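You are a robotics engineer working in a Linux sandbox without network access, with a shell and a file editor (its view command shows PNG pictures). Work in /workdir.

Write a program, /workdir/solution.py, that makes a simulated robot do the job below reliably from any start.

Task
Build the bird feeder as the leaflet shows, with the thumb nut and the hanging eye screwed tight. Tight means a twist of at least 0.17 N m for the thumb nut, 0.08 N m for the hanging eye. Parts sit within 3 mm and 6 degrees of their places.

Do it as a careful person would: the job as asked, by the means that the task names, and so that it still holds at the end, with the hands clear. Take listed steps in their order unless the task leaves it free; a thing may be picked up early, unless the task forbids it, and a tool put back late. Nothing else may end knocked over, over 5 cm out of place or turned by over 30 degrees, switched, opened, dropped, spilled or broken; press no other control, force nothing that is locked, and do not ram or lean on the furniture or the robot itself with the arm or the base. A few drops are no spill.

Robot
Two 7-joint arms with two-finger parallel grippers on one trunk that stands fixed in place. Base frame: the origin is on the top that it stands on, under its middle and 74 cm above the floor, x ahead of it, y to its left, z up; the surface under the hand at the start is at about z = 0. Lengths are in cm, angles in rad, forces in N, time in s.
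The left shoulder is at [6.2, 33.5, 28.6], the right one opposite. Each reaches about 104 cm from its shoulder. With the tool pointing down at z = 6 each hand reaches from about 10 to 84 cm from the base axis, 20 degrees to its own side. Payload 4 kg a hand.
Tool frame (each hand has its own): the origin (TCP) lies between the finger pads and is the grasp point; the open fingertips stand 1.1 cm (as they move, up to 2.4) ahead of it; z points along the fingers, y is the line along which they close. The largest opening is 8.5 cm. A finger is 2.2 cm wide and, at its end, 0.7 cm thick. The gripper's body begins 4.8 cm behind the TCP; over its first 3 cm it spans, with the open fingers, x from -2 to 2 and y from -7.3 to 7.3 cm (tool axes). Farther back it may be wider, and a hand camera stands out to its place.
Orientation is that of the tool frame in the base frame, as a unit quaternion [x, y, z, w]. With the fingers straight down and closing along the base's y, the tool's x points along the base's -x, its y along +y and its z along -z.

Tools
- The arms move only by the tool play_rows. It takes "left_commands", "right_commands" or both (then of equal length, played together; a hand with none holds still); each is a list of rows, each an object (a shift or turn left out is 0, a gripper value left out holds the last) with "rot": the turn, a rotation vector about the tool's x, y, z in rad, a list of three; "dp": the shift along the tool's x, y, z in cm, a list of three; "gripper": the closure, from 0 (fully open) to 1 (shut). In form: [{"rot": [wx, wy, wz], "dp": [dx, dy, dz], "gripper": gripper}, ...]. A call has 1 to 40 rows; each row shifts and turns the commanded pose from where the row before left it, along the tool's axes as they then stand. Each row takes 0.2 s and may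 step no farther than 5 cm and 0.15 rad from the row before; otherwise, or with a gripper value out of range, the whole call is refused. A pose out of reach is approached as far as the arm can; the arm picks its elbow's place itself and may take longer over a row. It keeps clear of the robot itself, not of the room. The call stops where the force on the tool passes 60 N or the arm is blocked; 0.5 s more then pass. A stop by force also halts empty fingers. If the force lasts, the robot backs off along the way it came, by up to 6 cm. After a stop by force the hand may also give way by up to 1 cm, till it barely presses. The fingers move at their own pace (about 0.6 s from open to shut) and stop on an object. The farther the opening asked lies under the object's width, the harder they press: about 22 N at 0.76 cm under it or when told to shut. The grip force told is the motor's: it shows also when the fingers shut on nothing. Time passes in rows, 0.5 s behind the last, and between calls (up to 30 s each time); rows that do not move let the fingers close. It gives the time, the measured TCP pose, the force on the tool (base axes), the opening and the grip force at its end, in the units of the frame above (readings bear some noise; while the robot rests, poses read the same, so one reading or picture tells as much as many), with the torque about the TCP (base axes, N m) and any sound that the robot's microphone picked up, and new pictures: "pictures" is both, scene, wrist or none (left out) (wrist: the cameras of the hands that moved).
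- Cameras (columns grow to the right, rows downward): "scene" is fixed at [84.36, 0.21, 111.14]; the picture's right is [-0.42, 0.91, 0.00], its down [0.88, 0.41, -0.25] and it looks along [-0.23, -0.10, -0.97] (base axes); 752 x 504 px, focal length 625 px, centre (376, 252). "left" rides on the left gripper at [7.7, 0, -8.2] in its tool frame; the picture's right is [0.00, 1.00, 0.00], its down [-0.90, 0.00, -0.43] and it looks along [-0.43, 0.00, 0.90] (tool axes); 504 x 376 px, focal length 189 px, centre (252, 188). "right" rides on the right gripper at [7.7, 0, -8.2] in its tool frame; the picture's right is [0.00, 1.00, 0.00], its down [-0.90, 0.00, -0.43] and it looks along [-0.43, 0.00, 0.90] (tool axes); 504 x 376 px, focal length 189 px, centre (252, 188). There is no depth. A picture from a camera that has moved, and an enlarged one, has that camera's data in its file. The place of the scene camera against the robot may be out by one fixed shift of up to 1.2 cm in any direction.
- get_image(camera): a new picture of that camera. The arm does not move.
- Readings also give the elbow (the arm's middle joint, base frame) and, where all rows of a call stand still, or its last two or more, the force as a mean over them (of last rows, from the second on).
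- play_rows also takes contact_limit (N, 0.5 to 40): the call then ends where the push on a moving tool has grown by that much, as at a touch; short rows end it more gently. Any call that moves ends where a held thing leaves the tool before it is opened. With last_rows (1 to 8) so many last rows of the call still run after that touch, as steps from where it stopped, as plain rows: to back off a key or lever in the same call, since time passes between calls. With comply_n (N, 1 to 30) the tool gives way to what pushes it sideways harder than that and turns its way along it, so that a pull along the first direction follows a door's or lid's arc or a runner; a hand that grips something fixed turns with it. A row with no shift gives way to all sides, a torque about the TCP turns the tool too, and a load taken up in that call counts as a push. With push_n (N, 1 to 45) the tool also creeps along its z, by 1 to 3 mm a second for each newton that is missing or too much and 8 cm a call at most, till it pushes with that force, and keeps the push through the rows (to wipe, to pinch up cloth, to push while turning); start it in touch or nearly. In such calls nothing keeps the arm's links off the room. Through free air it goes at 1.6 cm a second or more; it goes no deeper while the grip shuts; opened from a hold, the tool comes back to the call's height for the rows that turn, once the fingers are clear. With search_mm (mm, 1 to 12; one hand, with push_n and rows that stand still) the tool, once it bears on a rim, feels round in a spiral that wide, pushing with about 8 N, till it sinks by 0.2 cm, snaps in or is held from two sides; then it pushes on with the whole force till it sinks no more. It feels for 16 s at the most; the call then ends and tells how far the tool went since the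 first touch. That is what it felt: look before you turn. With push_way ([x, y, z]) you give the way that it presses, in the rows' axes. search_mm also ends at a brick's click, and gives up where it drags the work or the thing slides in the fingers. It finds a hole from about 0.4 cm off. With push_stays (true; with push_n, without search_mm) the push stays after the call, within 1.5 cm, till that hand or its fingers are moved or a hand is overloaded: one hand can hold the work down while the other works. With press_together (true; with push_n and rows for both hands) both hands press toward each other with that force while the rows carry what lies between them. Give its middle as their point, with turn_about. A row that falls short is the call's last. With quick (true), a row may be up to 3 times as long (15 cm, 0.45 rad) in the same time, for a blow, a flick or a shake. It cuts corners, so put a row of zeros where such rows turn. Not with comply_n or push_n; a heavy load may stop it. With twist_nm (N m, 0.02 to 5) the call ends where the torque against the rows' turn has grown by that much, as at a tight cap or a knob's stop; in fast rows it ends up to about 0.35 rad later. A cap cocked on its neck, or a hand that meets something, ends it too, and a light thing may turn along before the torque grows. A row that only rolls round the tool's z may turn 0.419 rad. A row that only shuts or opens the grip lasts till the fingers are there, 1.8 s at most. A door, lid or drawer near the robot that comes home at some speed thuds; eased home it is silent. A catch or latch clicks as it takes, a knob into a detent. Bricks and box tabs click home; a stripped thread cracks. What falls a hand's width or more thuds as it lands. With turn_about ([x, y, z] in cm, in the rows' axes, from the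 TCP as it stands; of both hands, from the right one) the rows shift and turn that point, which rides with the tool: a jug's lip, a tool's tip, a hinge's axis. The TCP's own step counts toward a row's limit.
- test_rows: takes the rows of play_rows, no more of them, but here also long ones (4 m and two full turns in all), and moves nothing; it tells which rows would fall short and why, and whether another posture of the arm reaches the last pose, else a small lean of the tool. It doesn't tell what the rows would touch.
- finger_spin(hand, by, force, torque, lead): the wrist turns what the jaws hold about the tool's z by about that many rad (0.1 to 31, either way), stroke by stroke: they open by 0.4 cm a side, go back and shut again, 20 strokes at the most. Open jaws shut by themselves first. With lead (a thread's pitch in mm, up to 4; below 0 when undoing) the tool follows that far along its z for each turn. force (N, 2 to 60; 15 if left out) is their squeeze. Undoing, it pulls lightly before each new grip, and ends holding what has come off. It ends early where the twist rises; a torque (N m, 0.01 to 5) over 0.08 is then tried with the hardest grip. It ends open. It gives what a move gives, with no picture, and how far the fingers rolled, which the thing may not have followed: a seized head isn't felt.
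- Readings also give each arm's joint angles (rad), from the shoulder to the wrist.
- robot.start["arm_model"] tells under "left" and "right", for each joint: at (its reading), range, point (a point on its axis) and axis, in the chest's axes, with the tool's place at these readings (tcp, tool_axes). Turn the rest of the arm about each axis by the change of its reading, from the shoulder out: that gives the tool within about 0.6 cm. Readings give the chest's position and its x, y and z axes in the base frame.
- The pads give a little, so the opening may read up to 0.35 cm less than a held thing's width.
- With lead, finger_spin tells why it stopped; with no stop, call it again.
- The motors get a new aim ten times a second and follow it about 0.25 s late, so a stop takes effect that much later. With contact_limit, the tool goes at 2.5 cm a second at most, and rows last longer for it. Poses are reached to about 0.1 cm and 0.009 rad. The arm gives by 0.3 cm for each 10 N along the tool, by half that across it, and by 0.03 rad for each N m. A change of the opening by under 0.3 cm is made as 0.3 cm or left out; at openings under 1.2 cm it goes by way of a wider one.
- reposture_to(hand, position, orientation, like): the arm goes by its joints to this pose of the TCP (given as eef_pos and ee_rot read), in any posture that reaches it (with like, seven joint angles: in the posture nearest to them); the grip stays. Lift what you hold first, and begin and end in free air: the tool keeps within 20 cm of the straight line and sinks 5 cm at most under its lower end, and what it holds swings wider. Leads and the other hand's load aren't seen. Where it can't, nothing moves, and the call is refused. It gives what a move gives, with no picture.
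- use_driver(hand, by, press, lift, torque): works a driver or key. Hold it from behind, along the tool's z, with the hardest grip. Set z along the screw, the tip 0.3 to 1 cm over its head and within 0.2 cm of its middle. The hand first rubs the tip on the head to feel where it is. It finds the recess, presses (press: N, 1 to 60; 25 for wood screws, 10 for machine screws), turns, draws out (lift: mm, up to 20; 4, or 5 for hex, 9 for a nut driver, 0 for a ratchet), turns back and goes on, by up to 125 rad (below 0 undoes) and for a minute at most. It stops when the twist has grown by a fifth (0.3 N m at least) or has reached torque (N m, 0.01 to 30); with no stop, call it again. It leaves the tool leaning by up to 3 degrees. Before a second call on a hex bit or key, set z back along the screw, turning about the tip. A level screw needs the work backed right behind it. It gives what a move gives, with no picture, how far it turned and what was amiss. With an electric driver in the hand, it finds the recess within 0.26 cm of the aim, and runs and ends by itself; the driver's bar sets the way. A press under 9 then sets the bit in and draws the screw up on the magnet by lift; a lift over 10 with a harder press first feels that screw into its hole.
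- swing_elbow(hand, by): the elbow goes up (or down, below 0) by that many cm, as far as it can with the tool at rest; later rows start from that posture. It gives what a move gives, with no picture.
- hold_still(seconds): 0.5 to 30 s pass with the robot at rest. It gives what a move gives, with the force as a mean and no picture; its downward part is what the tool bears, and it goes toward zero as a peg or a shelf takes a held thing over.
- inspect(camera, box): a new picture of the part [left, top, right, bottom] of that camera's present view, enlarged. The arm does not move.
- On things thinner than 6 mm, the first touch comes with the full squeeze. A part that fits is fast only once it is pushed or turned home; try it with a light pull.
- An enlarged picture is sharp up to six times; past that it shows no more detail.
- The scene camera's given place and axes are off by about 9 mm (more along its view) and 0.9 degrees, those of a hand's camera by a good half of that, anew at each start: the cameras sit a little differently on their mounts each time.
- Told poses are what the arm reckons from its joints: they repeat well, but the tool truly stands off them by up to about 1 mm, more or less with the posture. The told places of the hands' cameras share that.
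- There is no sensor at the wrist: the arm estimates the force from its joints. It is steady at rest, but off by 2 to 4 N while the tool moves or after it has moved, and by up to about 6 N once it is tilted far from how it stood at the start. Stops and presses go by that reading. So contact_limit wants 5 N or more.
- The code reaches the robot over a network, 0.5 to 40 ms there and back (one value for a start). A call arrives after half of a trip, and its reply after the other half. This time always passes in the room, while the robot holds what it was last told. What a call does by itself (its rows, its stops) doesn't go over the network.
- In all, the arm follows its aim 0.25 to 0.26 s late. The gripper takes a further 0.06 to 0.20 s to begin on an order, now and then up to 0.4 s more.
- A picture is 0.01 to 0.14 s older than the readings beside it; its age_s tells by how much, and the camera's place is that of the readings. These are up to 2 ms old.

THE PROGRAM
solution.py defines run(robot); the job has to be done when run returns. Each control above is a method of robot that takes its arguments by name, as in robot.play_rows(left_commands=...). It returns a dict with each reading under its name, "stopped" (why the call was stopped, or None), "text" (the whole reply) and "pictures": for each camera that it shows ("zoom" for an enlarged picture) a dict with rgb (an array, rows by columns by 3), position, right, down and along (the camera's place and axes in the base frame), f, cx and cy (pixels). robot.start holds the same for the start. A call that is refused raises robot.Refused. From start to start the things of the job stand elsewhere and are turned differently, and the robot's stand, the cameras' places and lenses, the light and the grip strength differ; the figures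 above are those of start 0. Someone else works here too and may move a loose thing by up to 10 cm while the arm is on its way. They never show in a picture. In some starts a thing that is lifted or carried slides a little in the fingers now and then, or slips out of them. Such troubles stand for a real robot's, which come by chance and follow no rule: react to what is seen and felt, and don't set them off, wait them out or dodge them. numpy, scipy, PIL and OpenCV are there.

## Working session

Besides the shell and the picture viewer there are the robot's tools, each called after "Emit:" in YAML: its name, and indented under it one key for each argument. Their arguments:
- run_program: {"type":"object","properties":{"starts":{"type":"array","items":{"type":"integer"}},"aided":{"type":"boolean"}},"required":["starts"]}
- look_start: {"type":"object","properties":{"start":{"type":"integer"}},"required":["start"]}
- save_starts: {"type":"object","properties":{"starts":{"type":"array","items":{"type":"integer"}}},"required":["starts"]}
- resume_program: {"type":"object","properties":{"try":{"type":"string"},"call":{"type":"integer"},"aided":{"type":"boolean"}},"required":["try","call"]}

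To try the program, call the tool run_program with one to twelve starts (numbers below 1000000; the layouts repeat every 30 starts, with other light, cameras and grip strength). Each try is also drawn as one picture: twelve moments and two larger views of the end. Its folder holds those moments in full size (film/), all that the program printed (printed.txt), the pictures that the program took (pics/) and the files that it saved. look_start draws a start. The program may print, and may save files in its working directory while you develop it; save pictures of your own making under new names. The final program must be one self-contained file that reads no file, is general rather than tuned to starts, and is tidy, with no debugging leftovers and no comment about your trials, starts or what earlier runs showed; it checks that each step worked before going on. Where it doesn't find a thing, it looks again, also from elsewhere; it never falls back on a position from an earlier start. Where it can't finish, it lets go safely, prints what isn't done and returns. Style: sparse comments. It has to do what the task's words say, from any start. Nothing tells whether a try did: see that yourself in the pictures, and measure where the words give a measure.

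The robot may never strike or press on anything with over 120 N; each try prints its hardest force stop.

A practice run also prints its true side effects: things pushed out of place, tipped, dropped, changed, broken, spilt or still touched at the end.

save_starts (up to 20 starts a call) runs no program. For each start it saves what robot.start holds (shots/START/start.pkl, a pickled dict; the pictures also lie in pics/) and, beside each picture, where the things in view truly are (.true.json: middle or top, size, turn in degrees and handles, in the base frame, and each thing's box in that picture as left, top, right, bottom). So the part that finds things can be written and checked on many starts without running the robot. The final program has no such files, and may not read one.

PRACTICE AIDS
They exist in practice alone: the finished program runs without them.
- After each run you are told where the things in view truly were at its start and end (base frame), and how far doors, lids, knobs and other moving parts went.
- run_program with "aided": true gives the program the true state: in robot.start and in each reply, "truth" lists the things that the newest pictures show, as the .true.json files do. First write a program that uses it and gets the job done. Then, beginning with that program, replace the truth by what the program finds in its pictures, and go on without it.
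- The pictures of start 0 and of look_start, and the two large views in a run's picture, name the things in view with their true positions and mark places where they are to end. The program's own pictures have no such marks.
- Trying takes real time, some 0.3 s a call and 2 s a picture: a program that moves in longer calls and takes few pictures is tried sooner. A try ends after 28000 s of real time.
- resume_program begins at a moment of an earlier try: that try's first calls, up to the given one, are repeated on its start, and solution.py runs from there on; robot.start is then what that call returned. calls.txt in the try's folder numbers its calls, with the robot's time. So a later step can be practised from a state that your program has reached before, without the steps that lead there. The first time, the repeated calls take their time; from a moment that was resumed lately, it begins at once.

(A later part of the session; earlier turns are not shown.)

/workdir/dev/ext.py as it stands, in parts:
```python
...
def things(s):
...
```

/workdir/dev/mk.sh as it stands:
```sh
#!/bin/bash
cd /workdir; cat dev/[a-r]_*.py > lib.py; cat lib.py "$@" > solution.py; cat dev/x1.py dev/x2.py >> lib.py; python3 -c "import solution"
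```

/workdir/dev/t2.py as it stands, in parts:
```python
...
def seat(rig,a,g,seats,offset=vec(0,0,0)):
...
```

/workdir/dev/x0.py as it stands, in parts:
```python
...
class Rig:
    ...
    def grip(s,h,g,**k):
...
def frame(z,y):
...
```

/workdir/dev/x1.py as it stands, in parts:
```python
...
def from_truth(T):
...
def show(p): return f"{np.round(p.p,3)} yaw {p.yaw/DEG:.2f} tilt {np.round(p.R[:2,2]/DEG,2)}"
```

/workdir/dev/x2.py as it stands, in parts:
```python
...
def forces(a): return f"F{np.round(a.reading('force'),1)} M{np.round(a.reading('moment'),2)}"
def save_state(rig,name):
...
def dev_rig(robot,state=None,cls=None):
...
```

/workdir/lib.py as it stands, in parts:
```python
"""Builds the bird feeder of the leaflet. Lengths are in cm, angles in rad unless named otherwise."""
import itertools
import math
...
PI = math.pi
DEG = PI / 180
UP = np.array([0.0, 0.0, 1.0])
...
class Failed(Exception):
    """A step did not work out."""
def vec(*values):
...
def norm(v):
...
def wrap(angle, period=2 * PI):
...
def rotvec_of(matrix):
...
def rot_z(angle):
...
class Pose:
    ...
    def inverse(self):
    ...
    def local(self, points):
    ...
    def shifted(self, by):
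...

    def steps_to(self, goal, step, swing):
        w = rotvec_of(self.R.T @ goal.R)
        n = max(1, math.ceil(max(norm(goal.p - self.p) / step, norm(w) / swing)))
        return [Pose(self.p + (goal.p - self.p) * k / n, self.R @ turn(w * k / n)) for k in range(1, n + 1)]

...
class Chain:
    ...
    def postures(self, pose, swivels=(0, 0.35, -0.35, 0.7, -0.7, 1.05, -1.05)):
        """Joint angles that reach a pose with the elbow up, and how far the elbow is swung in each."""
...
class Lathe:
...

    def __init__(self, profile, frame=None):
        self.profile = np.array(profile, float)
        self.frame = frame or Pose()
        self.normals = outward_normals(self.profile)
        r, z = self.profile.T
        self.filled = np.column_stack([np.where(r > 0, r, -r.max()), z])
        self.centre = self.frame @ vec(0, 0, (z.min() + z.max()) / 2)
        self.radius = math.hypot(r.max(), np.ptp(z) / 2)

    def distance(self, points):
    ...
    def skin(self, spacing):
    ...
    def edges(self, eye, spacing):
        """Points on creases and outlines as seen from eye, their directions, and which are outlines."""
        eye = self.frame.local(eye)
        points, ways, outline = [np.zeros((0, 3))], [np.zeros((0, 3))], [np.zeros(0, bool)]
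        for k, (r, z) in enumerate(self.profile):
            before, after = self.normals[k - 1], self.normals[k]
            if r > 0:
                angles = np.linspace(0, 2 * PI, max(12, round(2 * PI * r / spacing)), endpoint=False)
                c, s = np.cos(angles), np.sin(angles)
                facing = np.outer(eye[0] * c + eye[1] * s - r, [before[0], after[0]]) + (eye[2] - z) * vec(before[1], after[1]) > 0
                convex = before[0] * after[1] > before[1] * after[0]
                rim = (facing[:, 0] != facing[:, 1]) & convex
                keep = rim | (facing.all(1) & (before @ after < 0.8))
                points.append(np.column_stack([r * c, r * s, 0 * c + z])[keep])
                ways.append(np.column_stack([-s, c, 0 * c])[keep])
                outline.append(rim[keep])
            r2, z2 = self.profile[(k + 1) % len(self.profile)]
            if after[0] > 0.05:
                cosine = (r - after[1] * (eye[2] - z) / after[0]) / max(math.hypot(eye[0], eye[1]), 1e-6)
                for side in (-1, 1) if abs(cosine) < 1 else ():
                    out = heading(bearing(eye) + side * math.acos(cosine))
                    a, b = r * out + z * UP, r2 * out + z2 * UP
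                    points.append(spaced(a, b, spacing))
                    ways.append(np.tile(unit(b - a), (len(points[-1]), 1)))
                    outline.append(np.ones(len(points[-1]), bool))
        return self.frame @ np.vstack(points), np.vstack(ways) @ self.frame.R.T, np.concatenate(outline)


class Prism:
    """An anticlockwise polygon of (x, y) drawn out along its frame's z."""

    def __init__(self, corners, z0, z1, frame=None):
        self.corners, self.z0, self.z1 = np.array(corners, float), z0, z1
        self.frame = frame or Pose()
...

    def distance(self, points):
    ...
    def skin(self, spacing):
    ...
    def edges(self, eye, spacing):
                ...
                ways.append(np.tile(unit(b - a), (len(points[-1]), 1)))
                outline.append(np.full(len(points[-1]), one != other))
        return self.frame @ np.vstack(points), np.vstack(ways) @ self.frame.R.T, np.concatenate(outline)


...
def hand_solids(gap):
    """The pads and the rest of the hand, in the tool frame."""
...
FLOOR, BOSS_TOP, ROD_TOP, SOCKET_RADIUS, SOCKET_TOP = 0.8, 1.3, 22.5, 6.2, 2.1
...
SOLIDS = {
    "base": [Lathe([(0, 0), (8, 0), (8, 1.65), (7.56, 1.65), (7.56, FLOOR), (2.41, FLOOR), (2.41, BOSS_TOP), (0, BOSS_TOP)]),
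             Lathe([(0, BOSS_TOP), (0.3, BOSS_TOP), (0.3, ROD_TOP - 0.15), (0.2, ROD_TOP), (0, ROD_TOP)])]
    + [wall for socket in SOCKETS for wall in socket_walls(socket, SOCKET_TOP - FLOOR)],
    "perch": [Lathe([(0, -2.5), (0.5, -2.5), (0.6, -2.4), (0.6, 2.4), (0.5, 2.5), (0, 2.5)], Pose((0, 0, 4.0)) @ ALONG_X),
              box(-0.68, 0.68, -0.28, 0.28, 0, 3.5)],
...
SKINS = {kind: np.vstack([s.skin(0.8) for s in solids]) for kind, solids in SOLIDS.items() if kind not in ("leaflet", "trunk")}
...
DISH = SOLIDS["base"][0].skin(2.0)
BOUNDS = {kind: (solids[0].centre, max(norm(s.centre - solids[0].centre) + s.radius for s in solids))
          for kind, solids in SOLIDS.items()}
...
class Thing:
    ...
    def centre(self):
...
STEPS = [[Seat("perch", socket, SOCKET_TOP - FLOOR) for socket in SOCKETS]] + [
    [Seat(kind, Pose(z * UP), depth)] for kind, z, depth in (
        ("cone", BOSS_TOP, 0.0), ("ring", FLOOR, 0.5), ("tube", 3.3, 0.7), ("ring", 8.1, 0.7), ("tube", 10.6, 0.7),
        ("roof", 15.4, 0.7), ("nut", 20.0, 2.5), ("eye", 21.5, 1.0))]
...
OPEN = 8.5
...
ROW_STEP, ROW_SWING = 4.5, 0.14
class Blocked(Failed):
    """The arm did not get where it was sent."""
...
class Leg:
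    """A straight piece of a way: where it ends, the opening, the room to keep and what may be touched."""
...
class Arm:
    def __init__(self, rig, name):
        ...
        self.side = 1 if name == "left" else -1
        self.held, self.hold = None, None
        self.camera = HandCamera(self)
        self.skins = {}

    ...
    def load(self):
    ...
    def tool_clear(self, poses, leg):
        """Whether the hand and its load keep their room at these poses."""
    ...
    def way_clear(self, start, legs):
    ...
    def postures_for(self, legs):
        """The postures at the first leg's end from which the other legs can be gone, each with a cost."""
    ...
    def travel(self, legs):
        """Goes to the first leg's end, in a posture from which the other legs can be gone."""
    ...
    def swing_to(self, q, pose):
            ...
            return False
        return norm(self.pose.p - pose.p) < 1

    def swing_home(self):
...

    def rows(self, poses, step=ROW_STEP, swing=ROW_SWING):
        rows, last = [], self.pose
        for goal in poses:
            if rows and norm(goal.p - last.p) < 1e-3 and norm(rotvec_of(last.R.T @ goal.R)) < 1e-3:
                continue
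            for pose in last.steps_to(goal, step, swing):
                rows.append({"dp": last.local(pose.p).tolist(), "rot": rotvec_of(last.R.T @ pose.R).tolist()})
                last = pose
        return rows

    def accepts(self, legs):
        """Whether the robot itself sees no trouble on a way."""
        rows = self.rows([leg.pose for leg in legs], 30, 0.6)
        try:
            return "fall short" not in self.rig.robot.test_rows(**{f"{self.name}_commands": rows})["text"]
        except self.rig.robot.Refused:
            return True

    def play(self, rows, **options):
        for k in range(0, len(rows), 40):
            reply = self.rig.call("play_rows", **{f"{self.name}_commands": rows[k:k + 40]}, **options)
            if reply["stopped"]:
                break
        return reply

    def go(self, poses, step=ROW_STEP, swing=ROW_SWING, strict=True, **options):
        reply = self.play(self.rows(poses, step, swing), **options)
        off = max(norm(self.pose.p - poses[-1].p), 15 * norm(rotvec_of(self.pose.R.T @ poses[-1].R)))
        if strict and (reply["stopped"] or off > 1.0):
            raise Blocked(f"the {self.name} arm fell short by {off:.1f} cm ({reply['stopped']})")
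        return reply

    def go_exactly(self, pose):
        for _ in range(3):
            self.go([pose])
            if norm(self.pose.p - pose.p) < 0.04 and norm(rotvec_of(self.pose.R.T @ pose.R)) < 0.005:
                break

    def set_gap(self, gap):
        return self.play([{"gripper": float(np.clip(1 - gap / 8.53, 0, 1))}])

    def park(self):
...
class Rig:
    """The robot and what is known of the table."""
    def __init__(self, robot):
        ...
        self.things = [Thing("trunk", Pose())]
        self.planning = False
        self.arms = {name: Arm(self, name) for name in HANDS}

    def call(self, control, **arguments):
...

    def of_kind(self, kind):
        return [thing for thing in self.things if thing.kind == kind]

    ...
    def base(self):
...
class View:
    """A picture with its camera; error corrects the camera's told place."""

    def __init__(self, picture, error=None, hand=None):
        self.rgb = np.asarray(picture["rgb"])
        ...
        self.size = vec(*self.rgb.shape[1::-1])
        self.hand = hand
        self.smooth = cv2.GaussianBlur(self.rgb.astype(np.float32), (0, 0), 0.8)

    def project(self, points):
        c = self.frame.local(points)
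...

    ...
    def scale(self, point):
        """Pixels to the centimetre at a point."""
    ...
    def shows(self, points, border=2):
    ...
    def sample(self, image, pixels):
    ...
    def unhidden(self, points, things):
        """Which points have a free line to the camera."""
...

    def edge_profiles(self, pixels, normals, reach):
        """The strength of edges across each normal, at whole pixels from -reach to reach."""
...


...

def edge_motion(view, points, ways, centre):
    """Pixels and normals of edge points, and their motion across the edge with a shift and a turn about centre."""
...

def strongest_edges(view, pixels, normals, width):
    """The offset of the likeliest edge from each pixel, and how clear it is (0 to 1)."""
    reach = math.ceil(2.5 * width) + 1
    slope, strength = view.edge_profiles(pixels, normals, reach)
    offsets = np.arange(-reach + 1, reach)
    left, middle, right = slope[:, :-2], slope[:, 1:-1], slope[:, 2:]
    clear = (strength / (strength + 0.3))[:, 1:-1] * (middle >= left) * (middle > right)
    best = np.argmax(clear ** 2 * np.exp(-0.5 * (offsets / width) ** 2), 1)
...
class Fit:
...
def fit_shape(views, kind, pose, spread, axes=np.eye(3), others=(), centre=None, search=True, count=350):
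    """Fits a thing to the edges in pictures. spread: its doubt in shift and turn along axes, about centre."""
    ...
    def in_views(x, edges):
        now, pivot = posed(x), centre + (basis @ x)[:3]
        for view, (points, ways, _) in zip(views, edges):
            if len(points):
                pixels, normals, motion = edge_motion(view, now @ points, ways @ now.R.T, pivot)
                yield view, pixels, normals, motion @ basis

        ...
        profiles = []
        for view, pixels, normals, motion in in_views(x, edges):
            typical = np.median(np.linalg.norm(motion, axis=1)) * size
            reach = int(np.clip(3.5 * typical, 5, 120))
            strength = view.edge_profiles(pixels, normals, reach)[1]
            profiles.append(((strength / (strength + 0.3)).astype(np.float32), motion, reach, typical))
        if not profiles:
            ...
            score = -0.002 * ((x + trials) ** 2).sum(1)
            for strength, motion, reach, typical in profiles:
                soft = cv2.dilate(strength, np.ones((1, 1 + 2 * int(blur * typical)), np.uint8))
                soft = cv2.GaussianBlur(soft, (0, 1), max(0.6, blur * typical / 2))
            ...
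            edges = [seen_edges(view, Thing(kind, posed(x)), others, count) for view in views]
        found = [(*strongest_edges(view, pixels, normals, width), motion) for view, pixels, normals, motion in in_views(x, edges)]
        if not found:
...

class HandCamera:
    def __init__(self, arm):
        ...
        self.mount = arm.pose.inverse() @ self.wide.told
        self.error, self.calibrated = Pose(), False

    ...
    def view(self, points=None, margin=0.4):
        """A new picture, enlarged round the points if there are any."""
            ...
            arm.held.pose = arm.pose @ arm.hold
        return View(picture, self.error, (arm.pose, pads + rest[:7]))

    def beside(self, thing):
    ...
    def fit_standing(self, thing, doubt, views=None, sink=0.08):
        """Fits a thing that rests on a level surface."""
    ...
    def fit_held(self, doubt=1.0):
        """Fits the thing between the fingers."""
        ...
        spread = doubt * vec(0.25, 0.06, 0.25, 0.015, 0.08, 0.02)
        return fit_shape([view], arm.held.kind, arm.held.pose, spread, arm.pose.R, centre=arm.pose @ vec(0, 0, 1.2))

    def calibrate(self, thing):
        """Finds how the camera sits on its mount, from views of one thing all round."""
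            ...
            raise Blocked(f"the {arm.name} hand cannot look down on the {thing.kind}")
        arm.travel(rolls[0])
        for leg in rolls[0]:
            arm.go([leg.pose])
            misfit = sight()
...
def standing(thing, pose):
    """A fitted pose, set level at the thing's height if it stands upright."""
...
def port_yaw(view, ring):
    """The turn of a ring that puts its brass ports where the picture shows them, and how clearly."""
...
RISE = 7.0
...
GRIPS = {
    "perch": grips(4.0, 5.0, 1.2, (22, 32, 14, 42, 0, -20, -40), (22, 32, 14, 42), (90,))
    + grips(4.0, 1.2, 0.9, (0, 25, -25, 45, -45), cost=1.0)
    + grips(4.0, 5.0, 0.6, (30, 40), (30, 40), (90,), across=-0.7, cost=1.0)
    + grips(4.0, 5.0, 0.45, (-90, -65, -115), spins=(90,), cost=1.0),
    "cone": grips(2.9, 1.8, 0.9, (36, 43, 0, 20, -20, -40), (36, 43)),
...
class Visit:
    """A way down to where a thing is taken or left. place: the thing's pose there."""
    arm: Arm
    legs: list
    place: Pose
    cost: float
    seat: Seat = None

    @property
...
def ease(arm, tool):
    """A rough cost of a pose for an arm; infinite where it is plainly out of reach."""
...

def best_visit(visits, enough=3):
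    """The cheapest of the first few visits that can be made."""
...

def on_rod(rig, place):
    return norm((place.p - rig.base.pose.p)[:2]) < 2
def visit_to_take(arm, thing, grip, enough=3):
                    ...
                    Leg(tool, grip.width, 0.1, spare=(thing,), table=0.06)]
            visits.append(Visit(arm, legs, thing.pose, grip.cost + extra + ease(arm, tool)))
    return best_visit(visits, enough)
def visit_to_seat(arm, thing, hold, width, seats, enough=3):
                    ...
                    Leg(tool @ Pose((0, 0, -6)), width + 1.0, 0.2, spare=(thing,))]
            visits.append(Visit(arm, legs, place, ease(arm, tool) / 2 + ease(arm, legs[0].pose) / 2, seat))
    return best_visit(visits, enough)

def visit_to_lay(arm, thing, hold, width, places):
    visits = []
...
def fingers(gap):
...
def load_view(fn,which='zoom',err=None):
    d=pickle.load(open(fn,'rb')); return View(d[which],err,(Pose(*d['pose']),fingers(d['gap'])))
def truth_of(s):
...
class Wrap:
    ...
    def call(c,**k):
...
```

View /workdir/tmp/a.jpg

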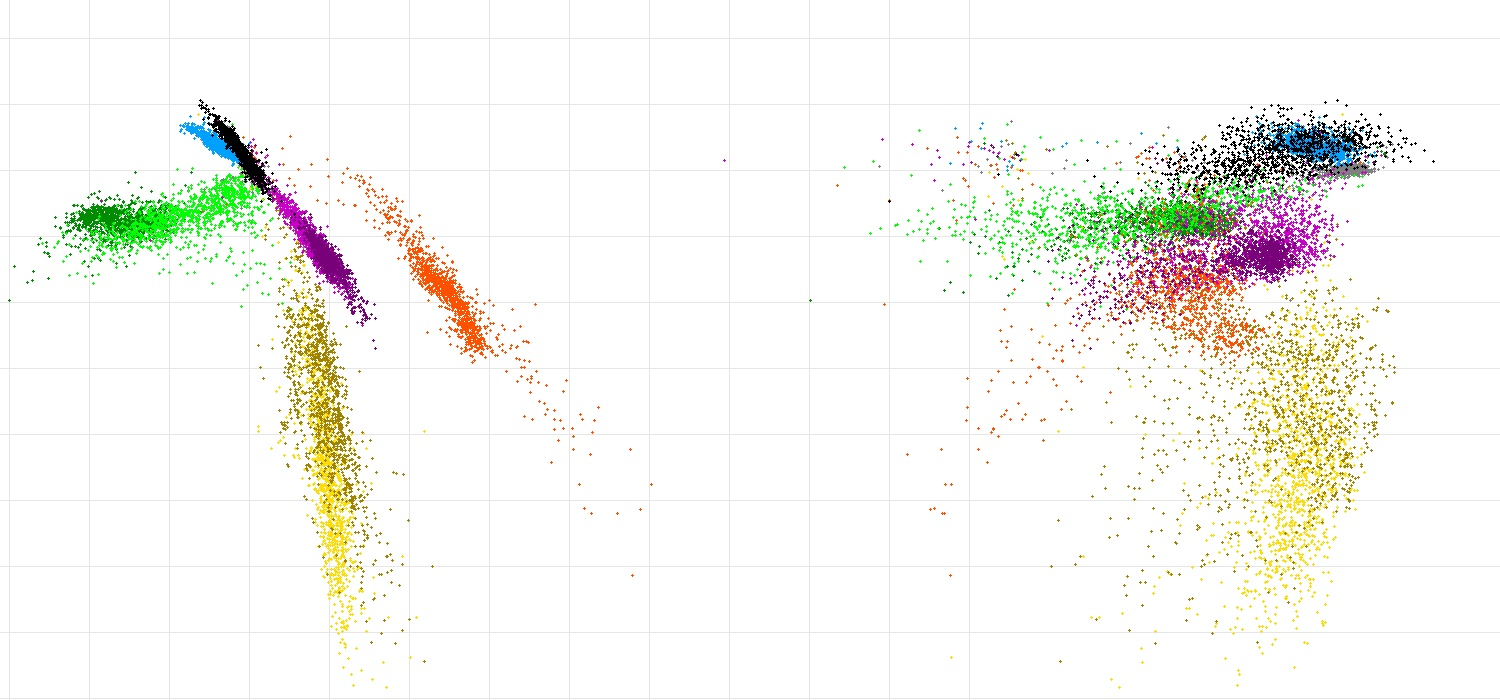

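```bash
cd /workdir; python3 - <<'E'
import re
def sub(fn,a,b,n=1):
    s=open(fn).read(); assert a in s,(fn,a); open(fn,'w').write(s.replace(a,b) if n==0 else s.replace(a,b,n))
# --- solids: outward directions
f='dev/c_solid.py'
sub(f,'''    def __init__(self, profile, frame=None):
        self.profile = np.array(profile, float)''','''    def __init__(self, profile, frame=None, painted=True):
        self.profile, self.painted = np.array(profile, float), painted''')
sub(f,'''their directions, and which are outlines."""
        eye = self.frame.local(eye)
        points, ways, outline = [np.zeros((0, 3))], [np.zeros((0, 3))], [np.zeros(0, bool)]''','''their directions, and the way out of the solid."""
        eye = self.frame.local(eye)
        points, ways, outs = [np.zeros((0, 3))], [np.zeros((0, 3))], [np.zeros((0, 3))]''')
sub(f,"                outline.append(rim[keep])\n","                outs.append((np.column_stack([c, s, 0 * c + 1]) * (before + after)[[0, 0, 1]])[keep])\n")
sub(f,"                    outline.append(np.ones(len(points[-1]), bool))\n","                    outs.append(np.tile(after[0] * out + after[1] * UP, (len(points[-1]), 1)))\n")
sub(f,"np.vstack(ways) @ self.frame.R.T, np.concatenate(outline)","np.vstack(ways) @ self.frame.R.T, np.vstack(outs) @ self.frame.R.T",0)
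sub(f,'''        points, ways, outline = [np.zeros((0, 3))], [np.zeros((0, 3))], [np.zeros(0, bool)]
        for a, b, one, other in lines:''','''        points, ways, outs = [np.zeros((0, 3))], [np.zeros((0, 3))], [np.zeros((0, 3))]
        for a, b, one, other in lines:''')
sub(f,"                outline.append(np.full(len(points[-1]), one != other))\n","                outs.append(points[-1] - self.frame.local(self.centre))\n")
sub(f,'''drawn out along its frame's z."""
''','''drawn out along its frame's z."""
    painted = True
''')
sub('dev/d_parts.py',"(0.2, ROD_TOP), (0, ROD_TOP)])]","(0.2, ROD_TOP), (0, ROD_TOP)], painted=False)]")
sub('dev/d_parts.py','ROUND = ','''# Colours against the table's: hue and its reach in degrees, and the least depth of colour.
TINTS = {"green": (205, 32, 0.08), "yellow": (-77, 12, 0.25), "wood": (-54, 11, 0.08), "orange": (-32, 14, 0.2),
         "blue": (139, 20, 0.035), "steel": (115, 30, 0.03)}
TINT_OF = {"base": "green", "ring": "green", "cone": "yellow", "nut": "yellow", "perch": "wood", "holder": "wood",
           "roof": "orange", "tube": "blue", "eye": "steel"}
ROUND = ''')
f='dev/f_see.py'
sub(f,'''    """A picture with its camera; error corrects the camera's told place."""

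    def __init__(self, picture, error=None, hand=None):''','''    """A picture with its camera; error corrects the camera's told place, white is the table's colour in it."""

    def __init__(self, picture, error=None, white=(190, 180, 165), hand=None):''')
sub(f,'''        self.hand = hand
''','''        self.white, self.hand, self.tints = np.array(white, np.float32), hand, {}
''')
sub(f,'''    def project(self, points):''','''    def tint(self, name):
        """How well each pixel has a colour, from 0 to 1."""
        if name not in self.tints:
            r, g, b = np.moveaxis(np.log((self.smooth + 4) / (self.white + 4)), 2, 0)
            hue, reach, least = TINTS[name]
            off = np.abs(wrap(np.arctan2(b - g, r - g) / DEG - hue, 360))
            fitting = np.clip(2.5 - 2 * off / reach, 0, 1) * np.clip(np.hypot(r - g, b - g) / least - 0.5, 0, 1)
            self.tints[name] = fitting.astype(np.float32)
        return self.tints[name]

    def project(self, points):''')
s=open(f).read()
a=s.index('    def edge_profiles'); b=s.index('def edge_motion')
s=s[:a]+'''    def edge_profiles(self, pixels, normals, reach, kind, painted):
        """The slope of colour along each outward normal, from -reach to reach, and how like the thing's edge it is."""
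        steps = np.arange(-reach - 0.5, reach + 1)[None, :, None] * normals[:, None]
        along = normals[:, None, ::-1] * vec(1, -1)
        colours = sum(self.sample(self.smooth, pixels[:, None] + steps + k * along) for k in (-2.0, 0.0, 2.0)) / 3
        slope = np.linalg.norm(np.diff(colours, axis=1), axis=2)
        clear = slope / (slope + 0.3 * np.sqrt(20 + colours.mean(2)[:, 1:] + colours.mean(2)[:, :-1]))
        if kind not in ("tube", "eye"):
            tint = self.sample(self.tint(TINT_OF[kind]), pixels[:, None] + steps[:, 1:] - 3 * normals[:, None])
            clear *= 1 - 0.65 * painted[:, None] * (1 - tint)
        return slope, clear


def seen_edges(view, thing, others, count):
    """Edge points of a thing that a view shows, in the thing's frame, their directions, and which are painted."""
    eye, spacing = thing.pose.local(view.frame.p), max(4 / view.scale(thing.centre), 0.06)
    found = [solid.edges(eye, spacing) for solid in SOLIDS[thing.kind]]
    points, ways, outs = (np.concatenate(part) for part in zip(*found))
    painted = np.repeat([solid.painted for solid in SOLIDS[thing.kind]], [len(edges[0]) for edges in found])
    ways *= np.where((np.cross(ways, points - eye) * outs).sum(1, keepdims=True) < 0, -1, 1)
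    keep = np.flatnonzero(view.shows(thing.pose @ points, 4))
    keep = keep[np.linspace(0, len(keep) - 1, min(len(keep), 2 * count)).astype(int)]
    keep = keep[view.unhidden(thing.pose @ points[keep], [thing] + others)]
    return points[keep], ways[keep], painted[keep]


'''+s[b:]
open(f,'w').write(s)
sub(f,"def strongest_edges(view, pixels, normals, width):","def strongest_edges(view, pixels, normals, width, kind, painted):")
sub(f,"slope, strength = view.edge_profiles(pixels, normals, reach)","slope, clear = view.edge_profiles(pixels, normals, reach, kind, painted)")
sub(f,"clear = (strength / (strength + 0.3))[:, 1:-1] * (middle","clear = clear[:, 1:-1] * (middle")
sub(f,"for view, (points, ways, _) in zip(views, edges):","for view, (points, ways, painted) in zip(views, edges):")
sub(f,"yield view, pixels, normals, motion @ basis","yield view, pixels, normals, painted, motion @ basis")
sub(f,"        for view, pixels, normals, motion in in_views(x, edges):","        for view, pixels, normals, painted, motion in in_views(x, edges):")
sub(f,'''            strength = view.edge_profiles(pixels, normals, reach)[1]
            profiles.append(((strength / (strength + 0.3)).astype(np.float32), motion, reach, typical))''','''            clear = view.edge_profiles(pixels, normals, reach, kind, painted)[1]
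            profiles.append((clear.astype(np.float32), motion, reach, typical))''')
sub(f,"for strength, motion, reach, typical in profiles:\n                soft = cv2.dilate(strength,","for clear, motion, reach, typical in profiles:\n                soft = cv2.dilate(clear,")
sub(f,"found = [(*strongest_edges(view, pixels, normals, width), motion) for view, pixels, normals, motion in in_views(x, edges)]",
 "found = [(*strongest_edges(view, pixels, normals, width, kind, painted), motion)\n                 for view, pixels, normals, painted, motion in in_views(x, edges)]")
# --- commanded pose
f='dev/e_move.py'
sub(f,"        self.held, self.hold = None, None\n","        self.aim = self.pose\n        self.held, self.hold, self.grip = None, None, None\n")
sub(f,'''        return norm(self.pose.p - pose.p) < 1
''','''        self.aim = pose
        return norm(self.pose.p - pose.p) < 1
''')
s=open(f).read()
a=s.index('    def rows(self'); b=s.index('    def set_gap')
s=s[:a]+'''    def rows(self, poses, step=ROW_STEP, swing=ROW_SWING):
        """Rows go on from the commanded pose, which is kept in aim."""
        if self.aim.apart(self.pose, 25) > 0.6:
            self.aim = self.pose
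        rows, last = [], self.aim
        for goal in poses:
            if rows and last.apart(goal) < 1e-3:
                continue
            for pose in last.steps_to(goal, step, swing):
                rows.append({"dp": last.local(pose.p).tolist(), "rot": rotvec_of(last.R.T @ pose.R).tolist()})
                last = pose
        return rows

    def accepts(self, legs):
        """Whether the robot itself sees no trouble on a way."""
        rows = self.rows([leg.pose for leg in legs], 30, 0.6)
        try:
            return "fall short" not in self.rig.robot.test_rows(**{f"{self.name}_commands": rows})["text"]
        except self.rig.robot.Refused:
            return True

    def play(self, rows, **options):
        for k in range(0, len(rows), 40):
            reply = self.rig.call("play_rows", **{f"{self.name}_commands": rows[k:k + 40]}, **options)
            if reply["stopped"]:
                break
        return reply

    def go(self, poses, step=ROW_STEP, swing=ROW_SWING, strict=True, rest=0, **options):
        rows, start, goal = self.rows(poses, step, swing), self.aim, poses[-1]
        stopped = self.play(rows + [{}] * rest, **options)["stopped"]
        self.aim = self.pose if stopped else goal
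        if stopped and "row's line" in stopped and len(poses) == 1:
            self.aim = min(start.steps_to(goal, 0.02, 0.002), key=self.pose.apart)
        if strict and (stopped or self.pose.apart(goal) > 1.0):
            raise Blocked(f"the {self.name} arm fell short by {self.pose.apart(goal):.1f} cm ({stopped})")
        return not stopped

    def go_exactly(self, goal):
        """In free air, to within the arm's finest step."""
        for _ in range(3):
            self.go([goal], rest=2)
            off, turned = self.pose.p - goal.p, rotvec_of(self.pose.R @ goal.R.T)
            if np.abs(off).max() < 0.075 and norm(turned) < 0.009:
                break
            self.aim = Pose(goal.p + off * (np.abs(off) > 0.05), self.pose.R if norm(turned) >= 0.009 else goal.R)

'''+s[b:]
open(f,'w').write(s)
sub('dev/a_base.py','''    def steps_to(self''','''    def apart(self, other, lever=15):
        """The distance to another pose, with a turn counted at a lever's end."""
        return math.hypot(norm(other.p - self.p), lever * np.linalg.norm(other.R - self.R) / math.sqrt(2))

    def steps_to(self''')
f='dev/g_look.py'
sub(f,"self.error, self.calibrated = Pose(), False","self.error, self.white, self.calibrated = Pose(), table_colour(self.wide), False")
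sub(f,"View(picture, self.error, (arm.pose","View(picture, self.error, self.white, (arm.pose")
sub(f,"class HandCamera:",'''def table_colour(view):
    """The commonest pale colour in a picture."""
    colours = view.smooth[::4, ::4].reshape(-1, 3) + 4
    hues = np.log(colours[:, [0, 2]] / colours[:, 1:2])
    pale = (colours[:, 1] > 0.8 * np.percentile(colours[:, 1], 85)) & (colours.max(1) < 256) & (np.abs(hues) < 0.4).all(1)
    colours, hues = colours[pale], hues[pale]
    if len(colours) < 50:
        return view.white
    counts = np.histogram2d(*hues.T, bins=80, range=[(-0.4, 0.4)] * 2)[0]
    peak = (np.array(np.unravel_index(cv2.GaussianBlur(counts, (0, 0), 1).argmax(), counts.shape)) + 0.5) / 100 - 0.4
    return np.median(colours[np.linalg.norm(hues - peak, axis=1) < 0.025], 0) - 4


class HandCamera:''')
sub(f,'''        return fit_shape([view], arm.held.kind, arm.held.pose, spread, arm.pose.R, centre=arm.pose @ vec(0, 0, 1.2))
''','''        near, far = (fit_shape([view], arm.held.kind, arm.held.pose, spread, arm.pose.R, centre=arm.pose @ vec(0, 0, 1.2),
                               search=search) for search in (False, True))
        return far if far.support > near.support + 0.02 else near
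''')
sub(f,"        arm.travel(rolls[0])\n","        arm.travel(rolls[0])\n        self.white = table_colour(self.view())\n")
sub('dev/x1.py',"View(d[which],err,(Pose(*d['pose']),fingers(d['gap'])))","View(d[which],err,table_colour(View(d['full'])),(Pose(*d['pose']),fingers(d['gap'])))")
E
cat >> dev/h_plan.py <<'E'
def free_spots(rig, thing):
    """Open places on the table, with the room round each."""
    hull = cv2.convexHull(np.array(rig.ground, np.float32))
    spots = [vec(x, y, 1) for x in np.arange(-20, 100, 3.0) for y in np.arange(-90, 90, 3.0)
             if cv2.pointPolygonTest(hull, (x, y), True) > 1.5]
    spots = np.array(spots).reshape(-1, 3)
    room = np.min([other.distance(spots, 20) - other.doubt for other in rig.things if other is not thing], 0)
    room -= np.linalg.norm(SKINS[thing.kind][:, :2], axis=1).max()
    return [(spot * vec(1, 1, 0), min(r, 9.0)) for spot, r in zip(spots, room) if r > 2.5]


def lying_at(thing, spot, yaw):
    """The pose of a thing that lies as it does now, but elsewhere."""
    R = rot_z(yaw) @ thing.rest
    p = spot - R @ BOUNDS[thing.kind][0]
    return Pose(vec(*p[:2], -(SKINS[thing.kind] @ R.T)[:, 2].min()), R)


class Planner:
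    """Finds which hand takes which thing for a step, and where the thing is set down between."""

    def __init__(self, rig, seats):
        self.rig, self.seats, self.kind = rig, seats, seats[0].kind
        self.endings = {}

    def ending(self, arm, grip, thing):
        """The cost of seating the thing from a grip, or None."""
        if (arm, grip) not in self.endings:
            visit = grip.final and visit_to_seat(arm, thing, grip.tool.inverse(), grip.width, self.seats, 2)
            self.endings[arm, grip] = visit.cost if visit else None
        return self.endings[arm, grip]

    def direct(self, thing, enough=3):
        """Takings from which the thing goes straight to its seat."""
        found = []
        for arm in self.rig.arms.values():
            fitting = (grip for grip in GRIPS[self.kind] if self.ending(arm, grip, thing) is not None)
            visits = filter(None, (visit_to_take(arm, thing, grip, enough) for grip in fitting))
            for visit in itertools.islice(visits, enough):
                visit.cost += self.endings[arm, visit.grip]
                found.append(visit)
        return found

    def takings(self, thing, upright_only=False):
        grips = [grip for grip in GRIPS[self.kind] if not upright_only or can_stand(thing, grip)]
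        visits = (visit_to_take(arm, thing, grip, 1) for arm in self.rig.arms.values() for grip in grips)
        return sorted(filter(None, visits), key=lambda visit: visit.cost)

    def relay(self, arm, thing, hold, grip):
        """A visit that sets a thing down where it is a step nearer to its seat."""
        finishers = [a for a in self.rig.arms.values() if any(self.ending(a, g, thing) is not None for g in GRIPS[self.kind])]
        upright = can_stand(thing, grip)
        if not finishers or (not upright and thing.rest[2, 2] > 0.9):
            return None

        def remoteness(spot, a):
            return ((norm((spot - a.chain.shoulder)[:2]) - 47) / 16) ** 2

        spots = sorted(free_spots(self.rig, thing),
                       key=lambda s: remoteness(s[0], arm) + min(remoteness(s[0], a) for a in finishers) - s[1] / 2.5)
        tried = []
        for spot, _ in spots:
            if len(tried) == 10:
                break
            if any(norm(spot - other) < 7 for other in tried):
                continue
            tried.append(spot)
            places = [Pose(spot, rot_z(yaw)) if upright else lying_at(thing, spot, yaw) for yaw in np.arange(18) * PI / 9]
            for visit in good_visits(visits_to_lay(arm, thing, hold, grip.width, places), 6):
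                with self.rig.supposing(thing, visit.place):
                    if self.direct(thing, 1) or (not upright and self.takings(thing, True)):
                        return visit
        return None

    def choose(self, things):
        """The best visit to take one of the things."""
        def cost(visit):
            return visit.cost + (visit.arm is not self.rig.active)

        with self.rig.supposing():
            visits = [visit for thing in things for visit in self.direct(thing)]
            if visits:
                return min(visits, key=cost)
            visits = [visit for thing in things for visit in self.takings(thing)]
            for visit in sorted(visits, key=lambda v: cost(v) + 10 * (not can_stand(v.thing, v.grip)))[:8]:
                if self.relay(visit.arm, visit.thing, visit.grip.tool.inverse(), visit.grip):
                    return visit
        raise Failed(f"no way to take the {self.kind} is free")


E
python3 - <<'E'
def sub(fn,a,b,n=1):
    s=open(fn).read(); assert a in s,(fn,a); open(fn,'w').write(s.replace(a,b) if n==0 else s.replace(a,b,n))
f='/workdir/dev/h_plan.py'
s=open(f).read()
a=s.index('def best_visit'); b=s.index('def on_rod')
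s=s[:a]+'''def good_visits(visits, enough):
    """The first few visits that can be made, the likeliest first."""
    for visit in sorted((v for v in visits if v.cost < math.inf), key=lambda v: v.cost):
        arm, legs = visit.arm, visit.legs
        if enough and arm.tool_clear([visit.tool], legs[1]) and len(arm.chain.postures(visit.tool)[0]):
            costs = arm.postures_for(legs)[1]
            if len(costs) and arm.way_clear(legs[0].pose, legs):
                visit.cost += costs.min() + (0 if arm.tool_clear([visit.tool], replace(legs[1], room=1.0)) else 0.6)
                enough -= 1
                yield visit


def best_visit(visits, enough):
    return min(good_visits(visits, enough), key=lambda visit: visit.cost, default=None)


def can_stand(thing, grip):
    """Whether a thing in this grip can be stood upright on the table."""
    pads, rest = hand_solids(grip.width)
    return grip.tool.R[2, 2] < -0.3 and min((grip.tool @ solid.skin(3.0))[:, 2].min() for solid in pads + rest) > 0.1


'''+s[b:]
a=s.index('def visit_to_lay'); b=s.index('def free_spots')
s=s[:a]+'''def visits_to_lay(arm, thing, hold, width, places):
    for place in places:
        tool = place @ hold.inverse()
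        legs = [Leg(tool.shifted(RISE * UP), width, 1.0, hold @ SKINS[thing.kind], (thing,)),
                Leg(tool, min(width + 2.0, OPEN), 1.0, spare=(thing,), table=0.0)]
        yield Visit(arm, thing, legs, place, ease(arm, tool))


'''+s[b:]
open(f,'w').write(s)
sub(f,"    arm: Arm\n","    arm: Arm\n    thing: Thing\n")
sub(f,"    seat: Seat = None\n","    grip: Grip = None\n    seat: Seat = None\n")
sub(f,"Visit(arm, legs, thing.pose, grip.cost + extra + ease(arm, tool))","Visit(arm, thing, legs, thing.pose, grip.cost + extra + ease(arm, tool), grip)")
sub(f,"Visit(arm, legs, place, ease(arm, tool) / 2 + ease(arm, legs[0].pose) / 2, seat)","Visit(arm, thing, legs, place, (ease(arm, tool) + ease(arm, legs[0].pose)) / 2, seat=seat)")
sub(f,"def can_stand(thing, grip):","@functools.cache\ndef can_stand(grip):"); sub(f,"can_stand(thing, grip)","can_stand(grip)",0); sub(f,"can_stand(v.thing, v.grip)","can_stand(v.grip)")
sub(f,"thing.rest[2, 2] > 0.9","thing.pose.tilt < 0.5")
sub(f,"rot_z(yaw) @ thing.rest","rot_z(yaw) @ thing.pose.R")
f='/workdir/dev/a_base.py'
sub(f,"import itertools","import contextlib\nimport functools\nimport itertools")
f='/workdir/dev/e_move.py'
sub(f,"        self.planning = False\n","        self.ground = []\n        self.planning, self.active = False, None\n")
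sub(f,"    def of_kind(self",'''    @contextlib.contextmanager
    def supposing(self, thing=None, pose=None):
        """Plans as if the idle arm were parked, and a thing stood at a pose."""
        planning, real = self.planning, thing and (thing.pose, thing.doubt)
        self.planning = True
        if thing:
            thing.pose, thing.doubt = pose, 0.0
        try:
            yield
        finally:
            self.planning = planning
            if thing:
                thing.pose, thing.doubt = real

    def of_kind(self''')
E
dev/mk.sh; cat > tmp/plan.py <<'E'
import sys; sys.path[:0]=['/workdir','/workdir/dev']
from lib import *
class Fake:
    def __init__(s,n): s.start=pickle.load(open(f'/workdir/shots/{n}/start.pkl','rb'))
for n in map(int,sys.argv[1:]):
    rig=Rig(Fake(n)); rig.things+=truth_of(n); t0=time.time(); out=[]; rig.ground=[t.centre[:2] for t in rig.things[1:]]
    for seats in STEPS:
        k=seats[0].kind; seats=list(seats)
        while seats:
            s=k[:3]+':'
            for it in range(5):
                P=Planner(rig,seats)
                try: v=P.choose([t for t in rig.of_kind(k) if not t.fitted])
                except Failed as e: s+='FAIL'; th=[t for t in rig.of_kind(k) if not t.fitted][0]; s+=str(th.centre.round()); th.fitted=True; th.pose=rig.base.pose@seats.pop().pose; break
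                a=v.arm; rig.active=a; s+=a.name[0]; h=v.grip.tool.inverse()
                with rig.supposing():
                    w=v.grip.final and visit_to_seat(a,v.thing,h,v.grip.width,seats)
                    if w: v.thing.pose=w.place; v.thing.fitted=True; seats.remove(w.seat); break
                    w=P.relay(a,v.thing,h,v.grip); v.thing.pose=w.place; s+='^' if w.place.tilt<.1 else '_'
            else: s+='LOOP'; seats.pop()
            out.append(s)
    print(n,' '.join(out),round(time.time()-t0,1),flush=True)
E
export OMP_NUM_THREADS=1 OPENBLAS_NUM_THREADS=1; (python3 tmp/plan.py $(seq 0 14) > tmp/p0.txt 2>&1 & python3 tmp/plan.py $(seq 15 29) > tmp/p1.txt 2>&1; wait); cat tmp/p0.txt tmp/p1.txt
```

```text
0 per:r per:r per:r per:r con:r rin:r tub:r rin:r tub:r roo:r nut:r eye:FAIL[ 58. -38.   1.] 10.3
1 per:l per:r per:r per:r^r con:r rin:r tub:r rin:r tub:r roo:r nut:r eye:FAIL[74. -7.  1.] 9.8
2 per:r per:r per:r per:r^l con:l rin:l tub:l rin:l tub:l roo:r^r nut:r eye:FAIL[70. -3.  1.] 10.8
3 per:r per:r per:r per:r con:r rin:r tub:r rin:r tub:r roo:r nut:r eye:FAIL[ 57. -15.   1.] 12.4
4 per:l per:l per:l per:l con:l rin:l tub:l rin:l tub:l roo:l nut:l eye:FAIL[ 68. -14.   1.] 13.3
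5 per:r per:r per:r per:r^r con:r rin:r tub:r rin:r tub:r roo:r nut:l eye:FAIL[ 81. -37.   1.] 10.3
6 per:r per:r per:r per:r con:r rin:r tub:r rin:r tub:r roo:r nut:r eye:FAIL[ 86. -19.   1.] 10.5
7 per:r per:r per:r per:FAIL[ 63. -30.   1.] con:r rin:r tub:r rin:r tub:r roo:r nut:r eye:FAIL[ 76. -13.   1.] 8.5
8 per:r per:r per:r per:r^r con:r rin:r tub:r rin:r tub:r roo:r nut:r eye:FAIL[ 36. -31.   1.] 14.9
9 per:l per:l per:r per:l con:l rin:l tub:l rin:l tub:l roo:r nut:l^l eye:FAIL[63. -6.  1.] 17.8
10 per:r per:r per:r per:r con:r rin:r tub:r rin:r tub:r roo:r nut:r eye:FAIL[ 76. -18.   1.] 10.4
11 per:l per:l per:l per:l con:l rin:l tub:l rin:l tub:l roo:r nut:r eye:FAIL[ 48. -24.   1.] 15.1
12 per:r per:r per:l per:r^r con:r rin:r tub:r rin:r tub:r roo:r nut:r eye:FAIL[ 76. -23.   1.] 11.1
13 per:r per:r per:r per:r con:r rin:r tub:r rin:r tub:r roo:r nut:r eye:FAIL[ 44. -31.   1.] 12.6
14 per:r per:r per:r per:r^l con:l rin:l tub:l rin:l tub:l roo:r nut:l eye:FAIL[ 41. -31.   1.] 13.7
15 per:l per:l per:r per:r con:r rin:r tub:r rin:r tub:r roo:r^r nut:r eye:FAIL[ 64. -20.   1.] 14.9
16 per:l per:l per:l per:r con:r rin:r tub:r rin:r tub:r roo:l nut:r^r eye:FAIL[49. 31.  1.] 13.0
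17 per:l per:l per:l per:l^l con:l rin:l tub:l rin:l tub:l roo:r nut:l^l eye:FAIL[ 64. -13.   1.] 13.3
18 per:r per:r per:FAIL[35. -1.  4.] per:FAIL[55. -7.  4.] con:FAIL[64. 52.  1.] rin:r tub:r rin:FAIL[31. 57.  2.] tub:r roo:FAIL[ 38. -18.   3.] nut:FAIL[60. 34.  1.] eye:FAIL[ 61. -12.   1.] 18.0
19 per:l per:l per:r per:r con:r rin:r tub:r rin:r tub:r roo:r nut:r eye:FAIL[ 82. -18.   1.] 8.5
20 per:l per:r per:r per:r con:r rin:r tub:r rin:r tub:r roo:r nut:r eye:FAIL[62. -7.  1.] 14.0
21 per:r per:r per:r per:r^r con:r rin:r tub:r rin:r tub:r roo:r nut:r eye:FAIL[ 40. -34.   1.] 12.5
22 per:r per:r per:r per:r^r con:r rin:r tub:r rin:r tub:r roo:r nut:r eye:FAIL[ 57. -21.   1.] 8.9
23 per:r per:r per:r per:r^l con:l rin:l tub:l rin:l tub:l roo:r nut:r eye:FAIL[70. -8.  1.] 12.0
24 per:r per:r per:r per:r con:r rin:r tub:r rin:r tub:r roo:r nut:r eye:FAIL[ 52. -37.   1.] 12.7
25 per:r per:l per:l per:l^r con:r rin:r tub:r rin:r tub:r roo:l nut:r^l eye:FAIL[65.  5.  1.] 14.7
26 per:r per:l per:r^l per:FAIL[68.  7.  4.] con:l rin:l tub:l rin:l tub:l roo:l nut:l eye:FAIL[54. -6.  1.] 12.0
27 per:l per:r per:r per:r con:r rin:r tub:r rin:r tub:r roo:r nut:r eye:FAIL[ 52. -23.   1.] 9.7
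28 per:l per:l per:l per:r con:r rin:r tub:r rin:r tub:r roo:r nut:r eye:FAIL[ 67. -22.   1.] 11.2
29 per:l per:l per:l per:FAIL[20. 46.  4.] con:r rin:r tub:r rin:r tub:r roo:l nut:l^l eye:FAIL[40. 66.  1.] 12.5
```

```bash
cd /workdir; cat > dev/k_work.py <<'E'
# ---------------------------------------------------------------- handling

class Moved(Failed):
    """A thing is not where the plan had it."""


def check_grip(arm):
    if abs(arm.gap - arm.grip.width) > 0.45:
        raise Failed(f"the {arm.held.kind} is not in the fingers")


def measure_hold(arm):
    """Looks how the thing sits in the fingers; tells how far it has slid."""
    check_grip(arm)
    fit = arm.camera.fit_held()
    if fit.support < 0.55:
        fit = max(fit, arm.camera.fit_held(2.5), key=lambda f: f.support)
    hold = arm.pose.inverse() @ fit.pose
    LOG('hold', round(fit.support, 2), np.round(hold.p - arm.hold.p, 2), np.round(rotvec_of(hold.R @ arm.hold.R.T) / DEG, 1))
    if fit.support < 0.4:
        raise Failed(f"the {arm.held.kind} is not seen in the fingers")
    slid, arm.hold, arm.held.pose = hold.apart(arm.hold, 3), hold, fit.pose
    return slid


def sight_loose(arm, thing, doubt):
    """Looks at a thing that is about to be taken and puts its pose right."""
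    view = arm.camera.view(thing.pose @ SKINS[thing.kind], 0.4 + 2 * doubt)
    fit = arm.camera.fit_standing(thing, doubt, [view])
    LOG('loose', thing.kind, round(fit.support, 2), np.round(fit.pose.p - thing.pose.p, 2))
    if fit.support < 0.45:
        arm.rig.things.remove(thing)
        raise Moved(f"the {thing.kind} is not where it was")
    pose = standing(thing, fit.pose)
    if thing.kind == "ring":
        yaw, clear = port_yaw(view, Thing("ring", fit.pose))
        LOG('port', round(yaw / DEG, 1), round(clear, 2))
        pose = pose @ Pose(R=rot_z(yaw if clear > 0.3 else 0))
    thing.pose, thing.doubt = pose, 0.0


def take(visit):
    arm, thing = visit.arm, visit.thing
    tool = visit.place.inverse() @ visit.tool
    arm.travel(visit.legs)
    arm.set_gap(visit.legs[0].gap)
    sight_loose(arm, thing, 0.25 + thing.doubt)
    down = replace(visit.legs[1], pose=thing.pose @ tool, room=0.2)
    above = down.pose.shifted(visit.legs[0].pose.p - visit.tool.p)
    if thing.pose.apart(visit.place, 6) > 1.5 or not arm.way_clear(above, [down]):
        raise Moved(f"the {thing.kind} stands otherwise than planned")
    arm.go([above, down.pose.shifted(UP * 5)])
    try:
        arm.go([down.pose], contact_limit=10)
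        sight_loose(arm, thing, 0.12)
        if down.pose.apart(thing.pose @ tool, 3) > 0.5:
            raise Moved(f"the {thing.kind} has shifted")
    except Failed:
        arm.go([above], step=2, strict=False)
        raise
    arm.set_gap(0)
    hold = arm.pose.inverse() @ thing.pose
    arm.held, arm.grip, arm.hold = thing, visit.grip, hold.shifted(vec(0, tool.inverse().p[1] - hold.p[1], 0))
    LOG('gap', arm.gap)
    check_grip(arm)
    arm.go([above], step=1.5)
    measure_hold(arm)


def let_go(arm, gap):
    arm.held.pose = arm.pose @ arm.hold
    arm.set_gap(gap)
    arm.held = None


def lay(visit):
    arm, thing = visit.arm, visit.thing
    arm.travel(visit.legs)
    measure_hold(arm)
    tool = visit.place @ arm.hold.inverse()
    arm.go([tool.shifted(0.8 * UP)], step=2)
    arm.go([tool.shifted(-0.05 * UP)], step=0.2, strict=False, contact_limit=7)
    let_go(arm, visit.legs[1].gap)
    thing.pose, thing.doubt = visit.place, 0.1
    arm.go([tool.shifted(RISE * UP)], step=1.5)


def lower(arm, place, step=0.2, limit=7):
    """Lowers the held thing towards a place till it bears; tells how much of the way is left."""
    arm.go([place.shifted(-0.15 * UP) @ arm.hold.inverse()], step=step, strict=False, contact_limit=limit)
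    LOG('lower', np.round((arm.pose @ arm.hold).p - place.p, 2), forces(arm))
    return (arm.pose @ arm.hold).p[2] - place.p[2]


def enter(arm, place):
    """Sinks the held thing into a place, feeling for the way in if it catches."""
    if lower(arm, place) > 0.2:
        arm.play([{}] * 3, push_n=9, search_mm=3, push_way=(arm.pose.R.T @ -UP).tolist())
        arm.aim = arm.pose
        LOG('searched', np.round((arm.pose @ arm.hold).p - place.p, 2), forces(arm))
    if (arm.pose @ arm.hold).p[2] - place.p[2] > 0.25:
        raise Failed(f"the {arm.held.kind} does not go in")


def line_up(visit):
    """Brings the held thing just over its socket or the rod's tip; gives its place as this arm sees it."""
    arm, base, seat = visit.arm, visit.arm.rig.base, visit.seat
    mouth = seat.pose.p + seat.depth * UP if seat.kind == "perch" else ROD_TOP * UP
    relative = base.pose.inverse() @ visit.place
    around = base.pose @ (mouth + np.array([[1, 1, 0.5], [-1, -1, -1.5], [1, -1, 0], [-1, 1, 0]]))

    def sight_base():
        fit = fit_shape(views, "base", base.pose, [0.2, 0.2, 0.08, 0.002, 0.002, 0.012], others=arm.camera.beside(base),
                        centre=base.pose @ mouth)
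        LOG('base', round(fit.support, 2), np.round(fit.pose @ mouth - base.pose @ mouth, 3), np.round(fit.pose.R[:2, 2], 4))
        if fit.support < 0.4:
            raise Moved("the base is not where it was")
        return Pose(fit.pose @ mouth - rot_z(fit.pose.yaw) @ mouth, rot_z(fit.pose.yaw))

    def over(height):
        return (seen @ relative).shifted((mouth[2] - relative.p[2] + height) * UP) @ arm.hold.inverse()

    arm.travel(visit.legs)
    if seat.kind == "roof":
        arm.go([arm.aim @ Pose((-8, 0, 0))], rest=2)
    views = [arm.camera.view(base.pose @ DISH), arm.camera.view(around)]
    seen = sight_base()
    if seat.kind == "roof":
        arm.go([over(RISE)])
    arm.go([over(1.5)], rest=2)
    measure_hold(arm)
    if seat.kind != "roof":
        views.append(arm.camera.view(around))
        seen = sight_base()
    base.pose = standing(base, seen)
    arm.go_exactly(over(0.4))
    return seen @ relative


def seat_part(visit):
    arm, thing, seat = visit.arm, visit.thing, visit.seat
    place = line_up(visit)
    if seat.kind in ("cone", "roof"):
        enter(arm, Pose(vec(*place.p[:2], ROD_TOP - 1.5), place.R))
    if seat.kind != "perch" and lower(arm, place.shifted((seat.depth + 0.8) * UP), 0.5, 10) > 0.3:
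        raise Failed(f"the {thing.kind} catches on the way down")
    under = [t for t in arm.rig.things if t.fitted and t.kind in ("ring", "tube")]
    if under and seat.kind != "roof":
        under = max(under, key=lambda t: t.pose.p[2])
        fit = arm.camera.fit_standing(under, 0.1)
        LOG('under', round(fit.support, 2), np.round(fit.pose.p - under.pose.p, 2), np.round(fit.pose.p - place.p, 2))
        measure_hold(arm)
    enter(arm, place)
    measure_hold(arm)
    let_go(arm, visit.legs[1].gap)
    arm.go([arm.aim @ Pose((0, 0, -6))], step=2)
    thing.pose = place
    fit = arm.camera.fit_standing(thing, 0.15, sink=0.3)
    LOG('after', round(fit.support, 2), np.round(fit.pose.p - place.p, 2), 't', arm.rig.state['time'])
    thing.fitted = True


E
cat >> dev/x2.py <<'E'
def LOG(*a): print('  ',*a)
def use(rig,a):
    if rig.active is not a: a.other.park()
    rig.active=a
    if not a.camera.calibrated: print('cal',a.name,round(a.camera.calibrate(rig.base),2),np.round(a.camera.error.p,3),np.round(rotvec_of(a.camera.error.R)/DEG,3),show(rig.base.pose),a.camera.white)
def fetch(rig,seats):
    while True:
        P=Planner(rig,seats); v=P.choose([t for t in rig.of_kind(seats[0].kind) if not t.fitted]); a=v.arm; use(rig,a); print(v.thing.kind,a.name,v.thing.centre.round())
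        try: take(v)
        except Moved as e: print(e); continue
        w=v.grip.final and visit_to_seat(a,v.thing,a.hold,v.grip.width,seats)
        if w: return w
        with rig.supposing(): w=P.relay(a,v.thing,a.hold,v.grip)
        lay(w)
E
cat > dev/t2.py <<'E'
def run(robot):
    rig=dev_rig(robot); T=robot.start['truth']; rig.things+=from_truth(T['things'] if isinstance(T,dict) else T); rig.ground=[t.centre[:2] for t in rig.things[1:]]
    for n,seats in enumerate(STEPS[:7]):
        seats=list(seats)
        while seats:
            w=fetch(rig,seats); seat_part(w); seats.remove(w.seat)
        save_state(rig,str(n))
E
dev/mk.sh dev/x1.py dev/x2.py dev/t2.py
```

```text
(no output)
```

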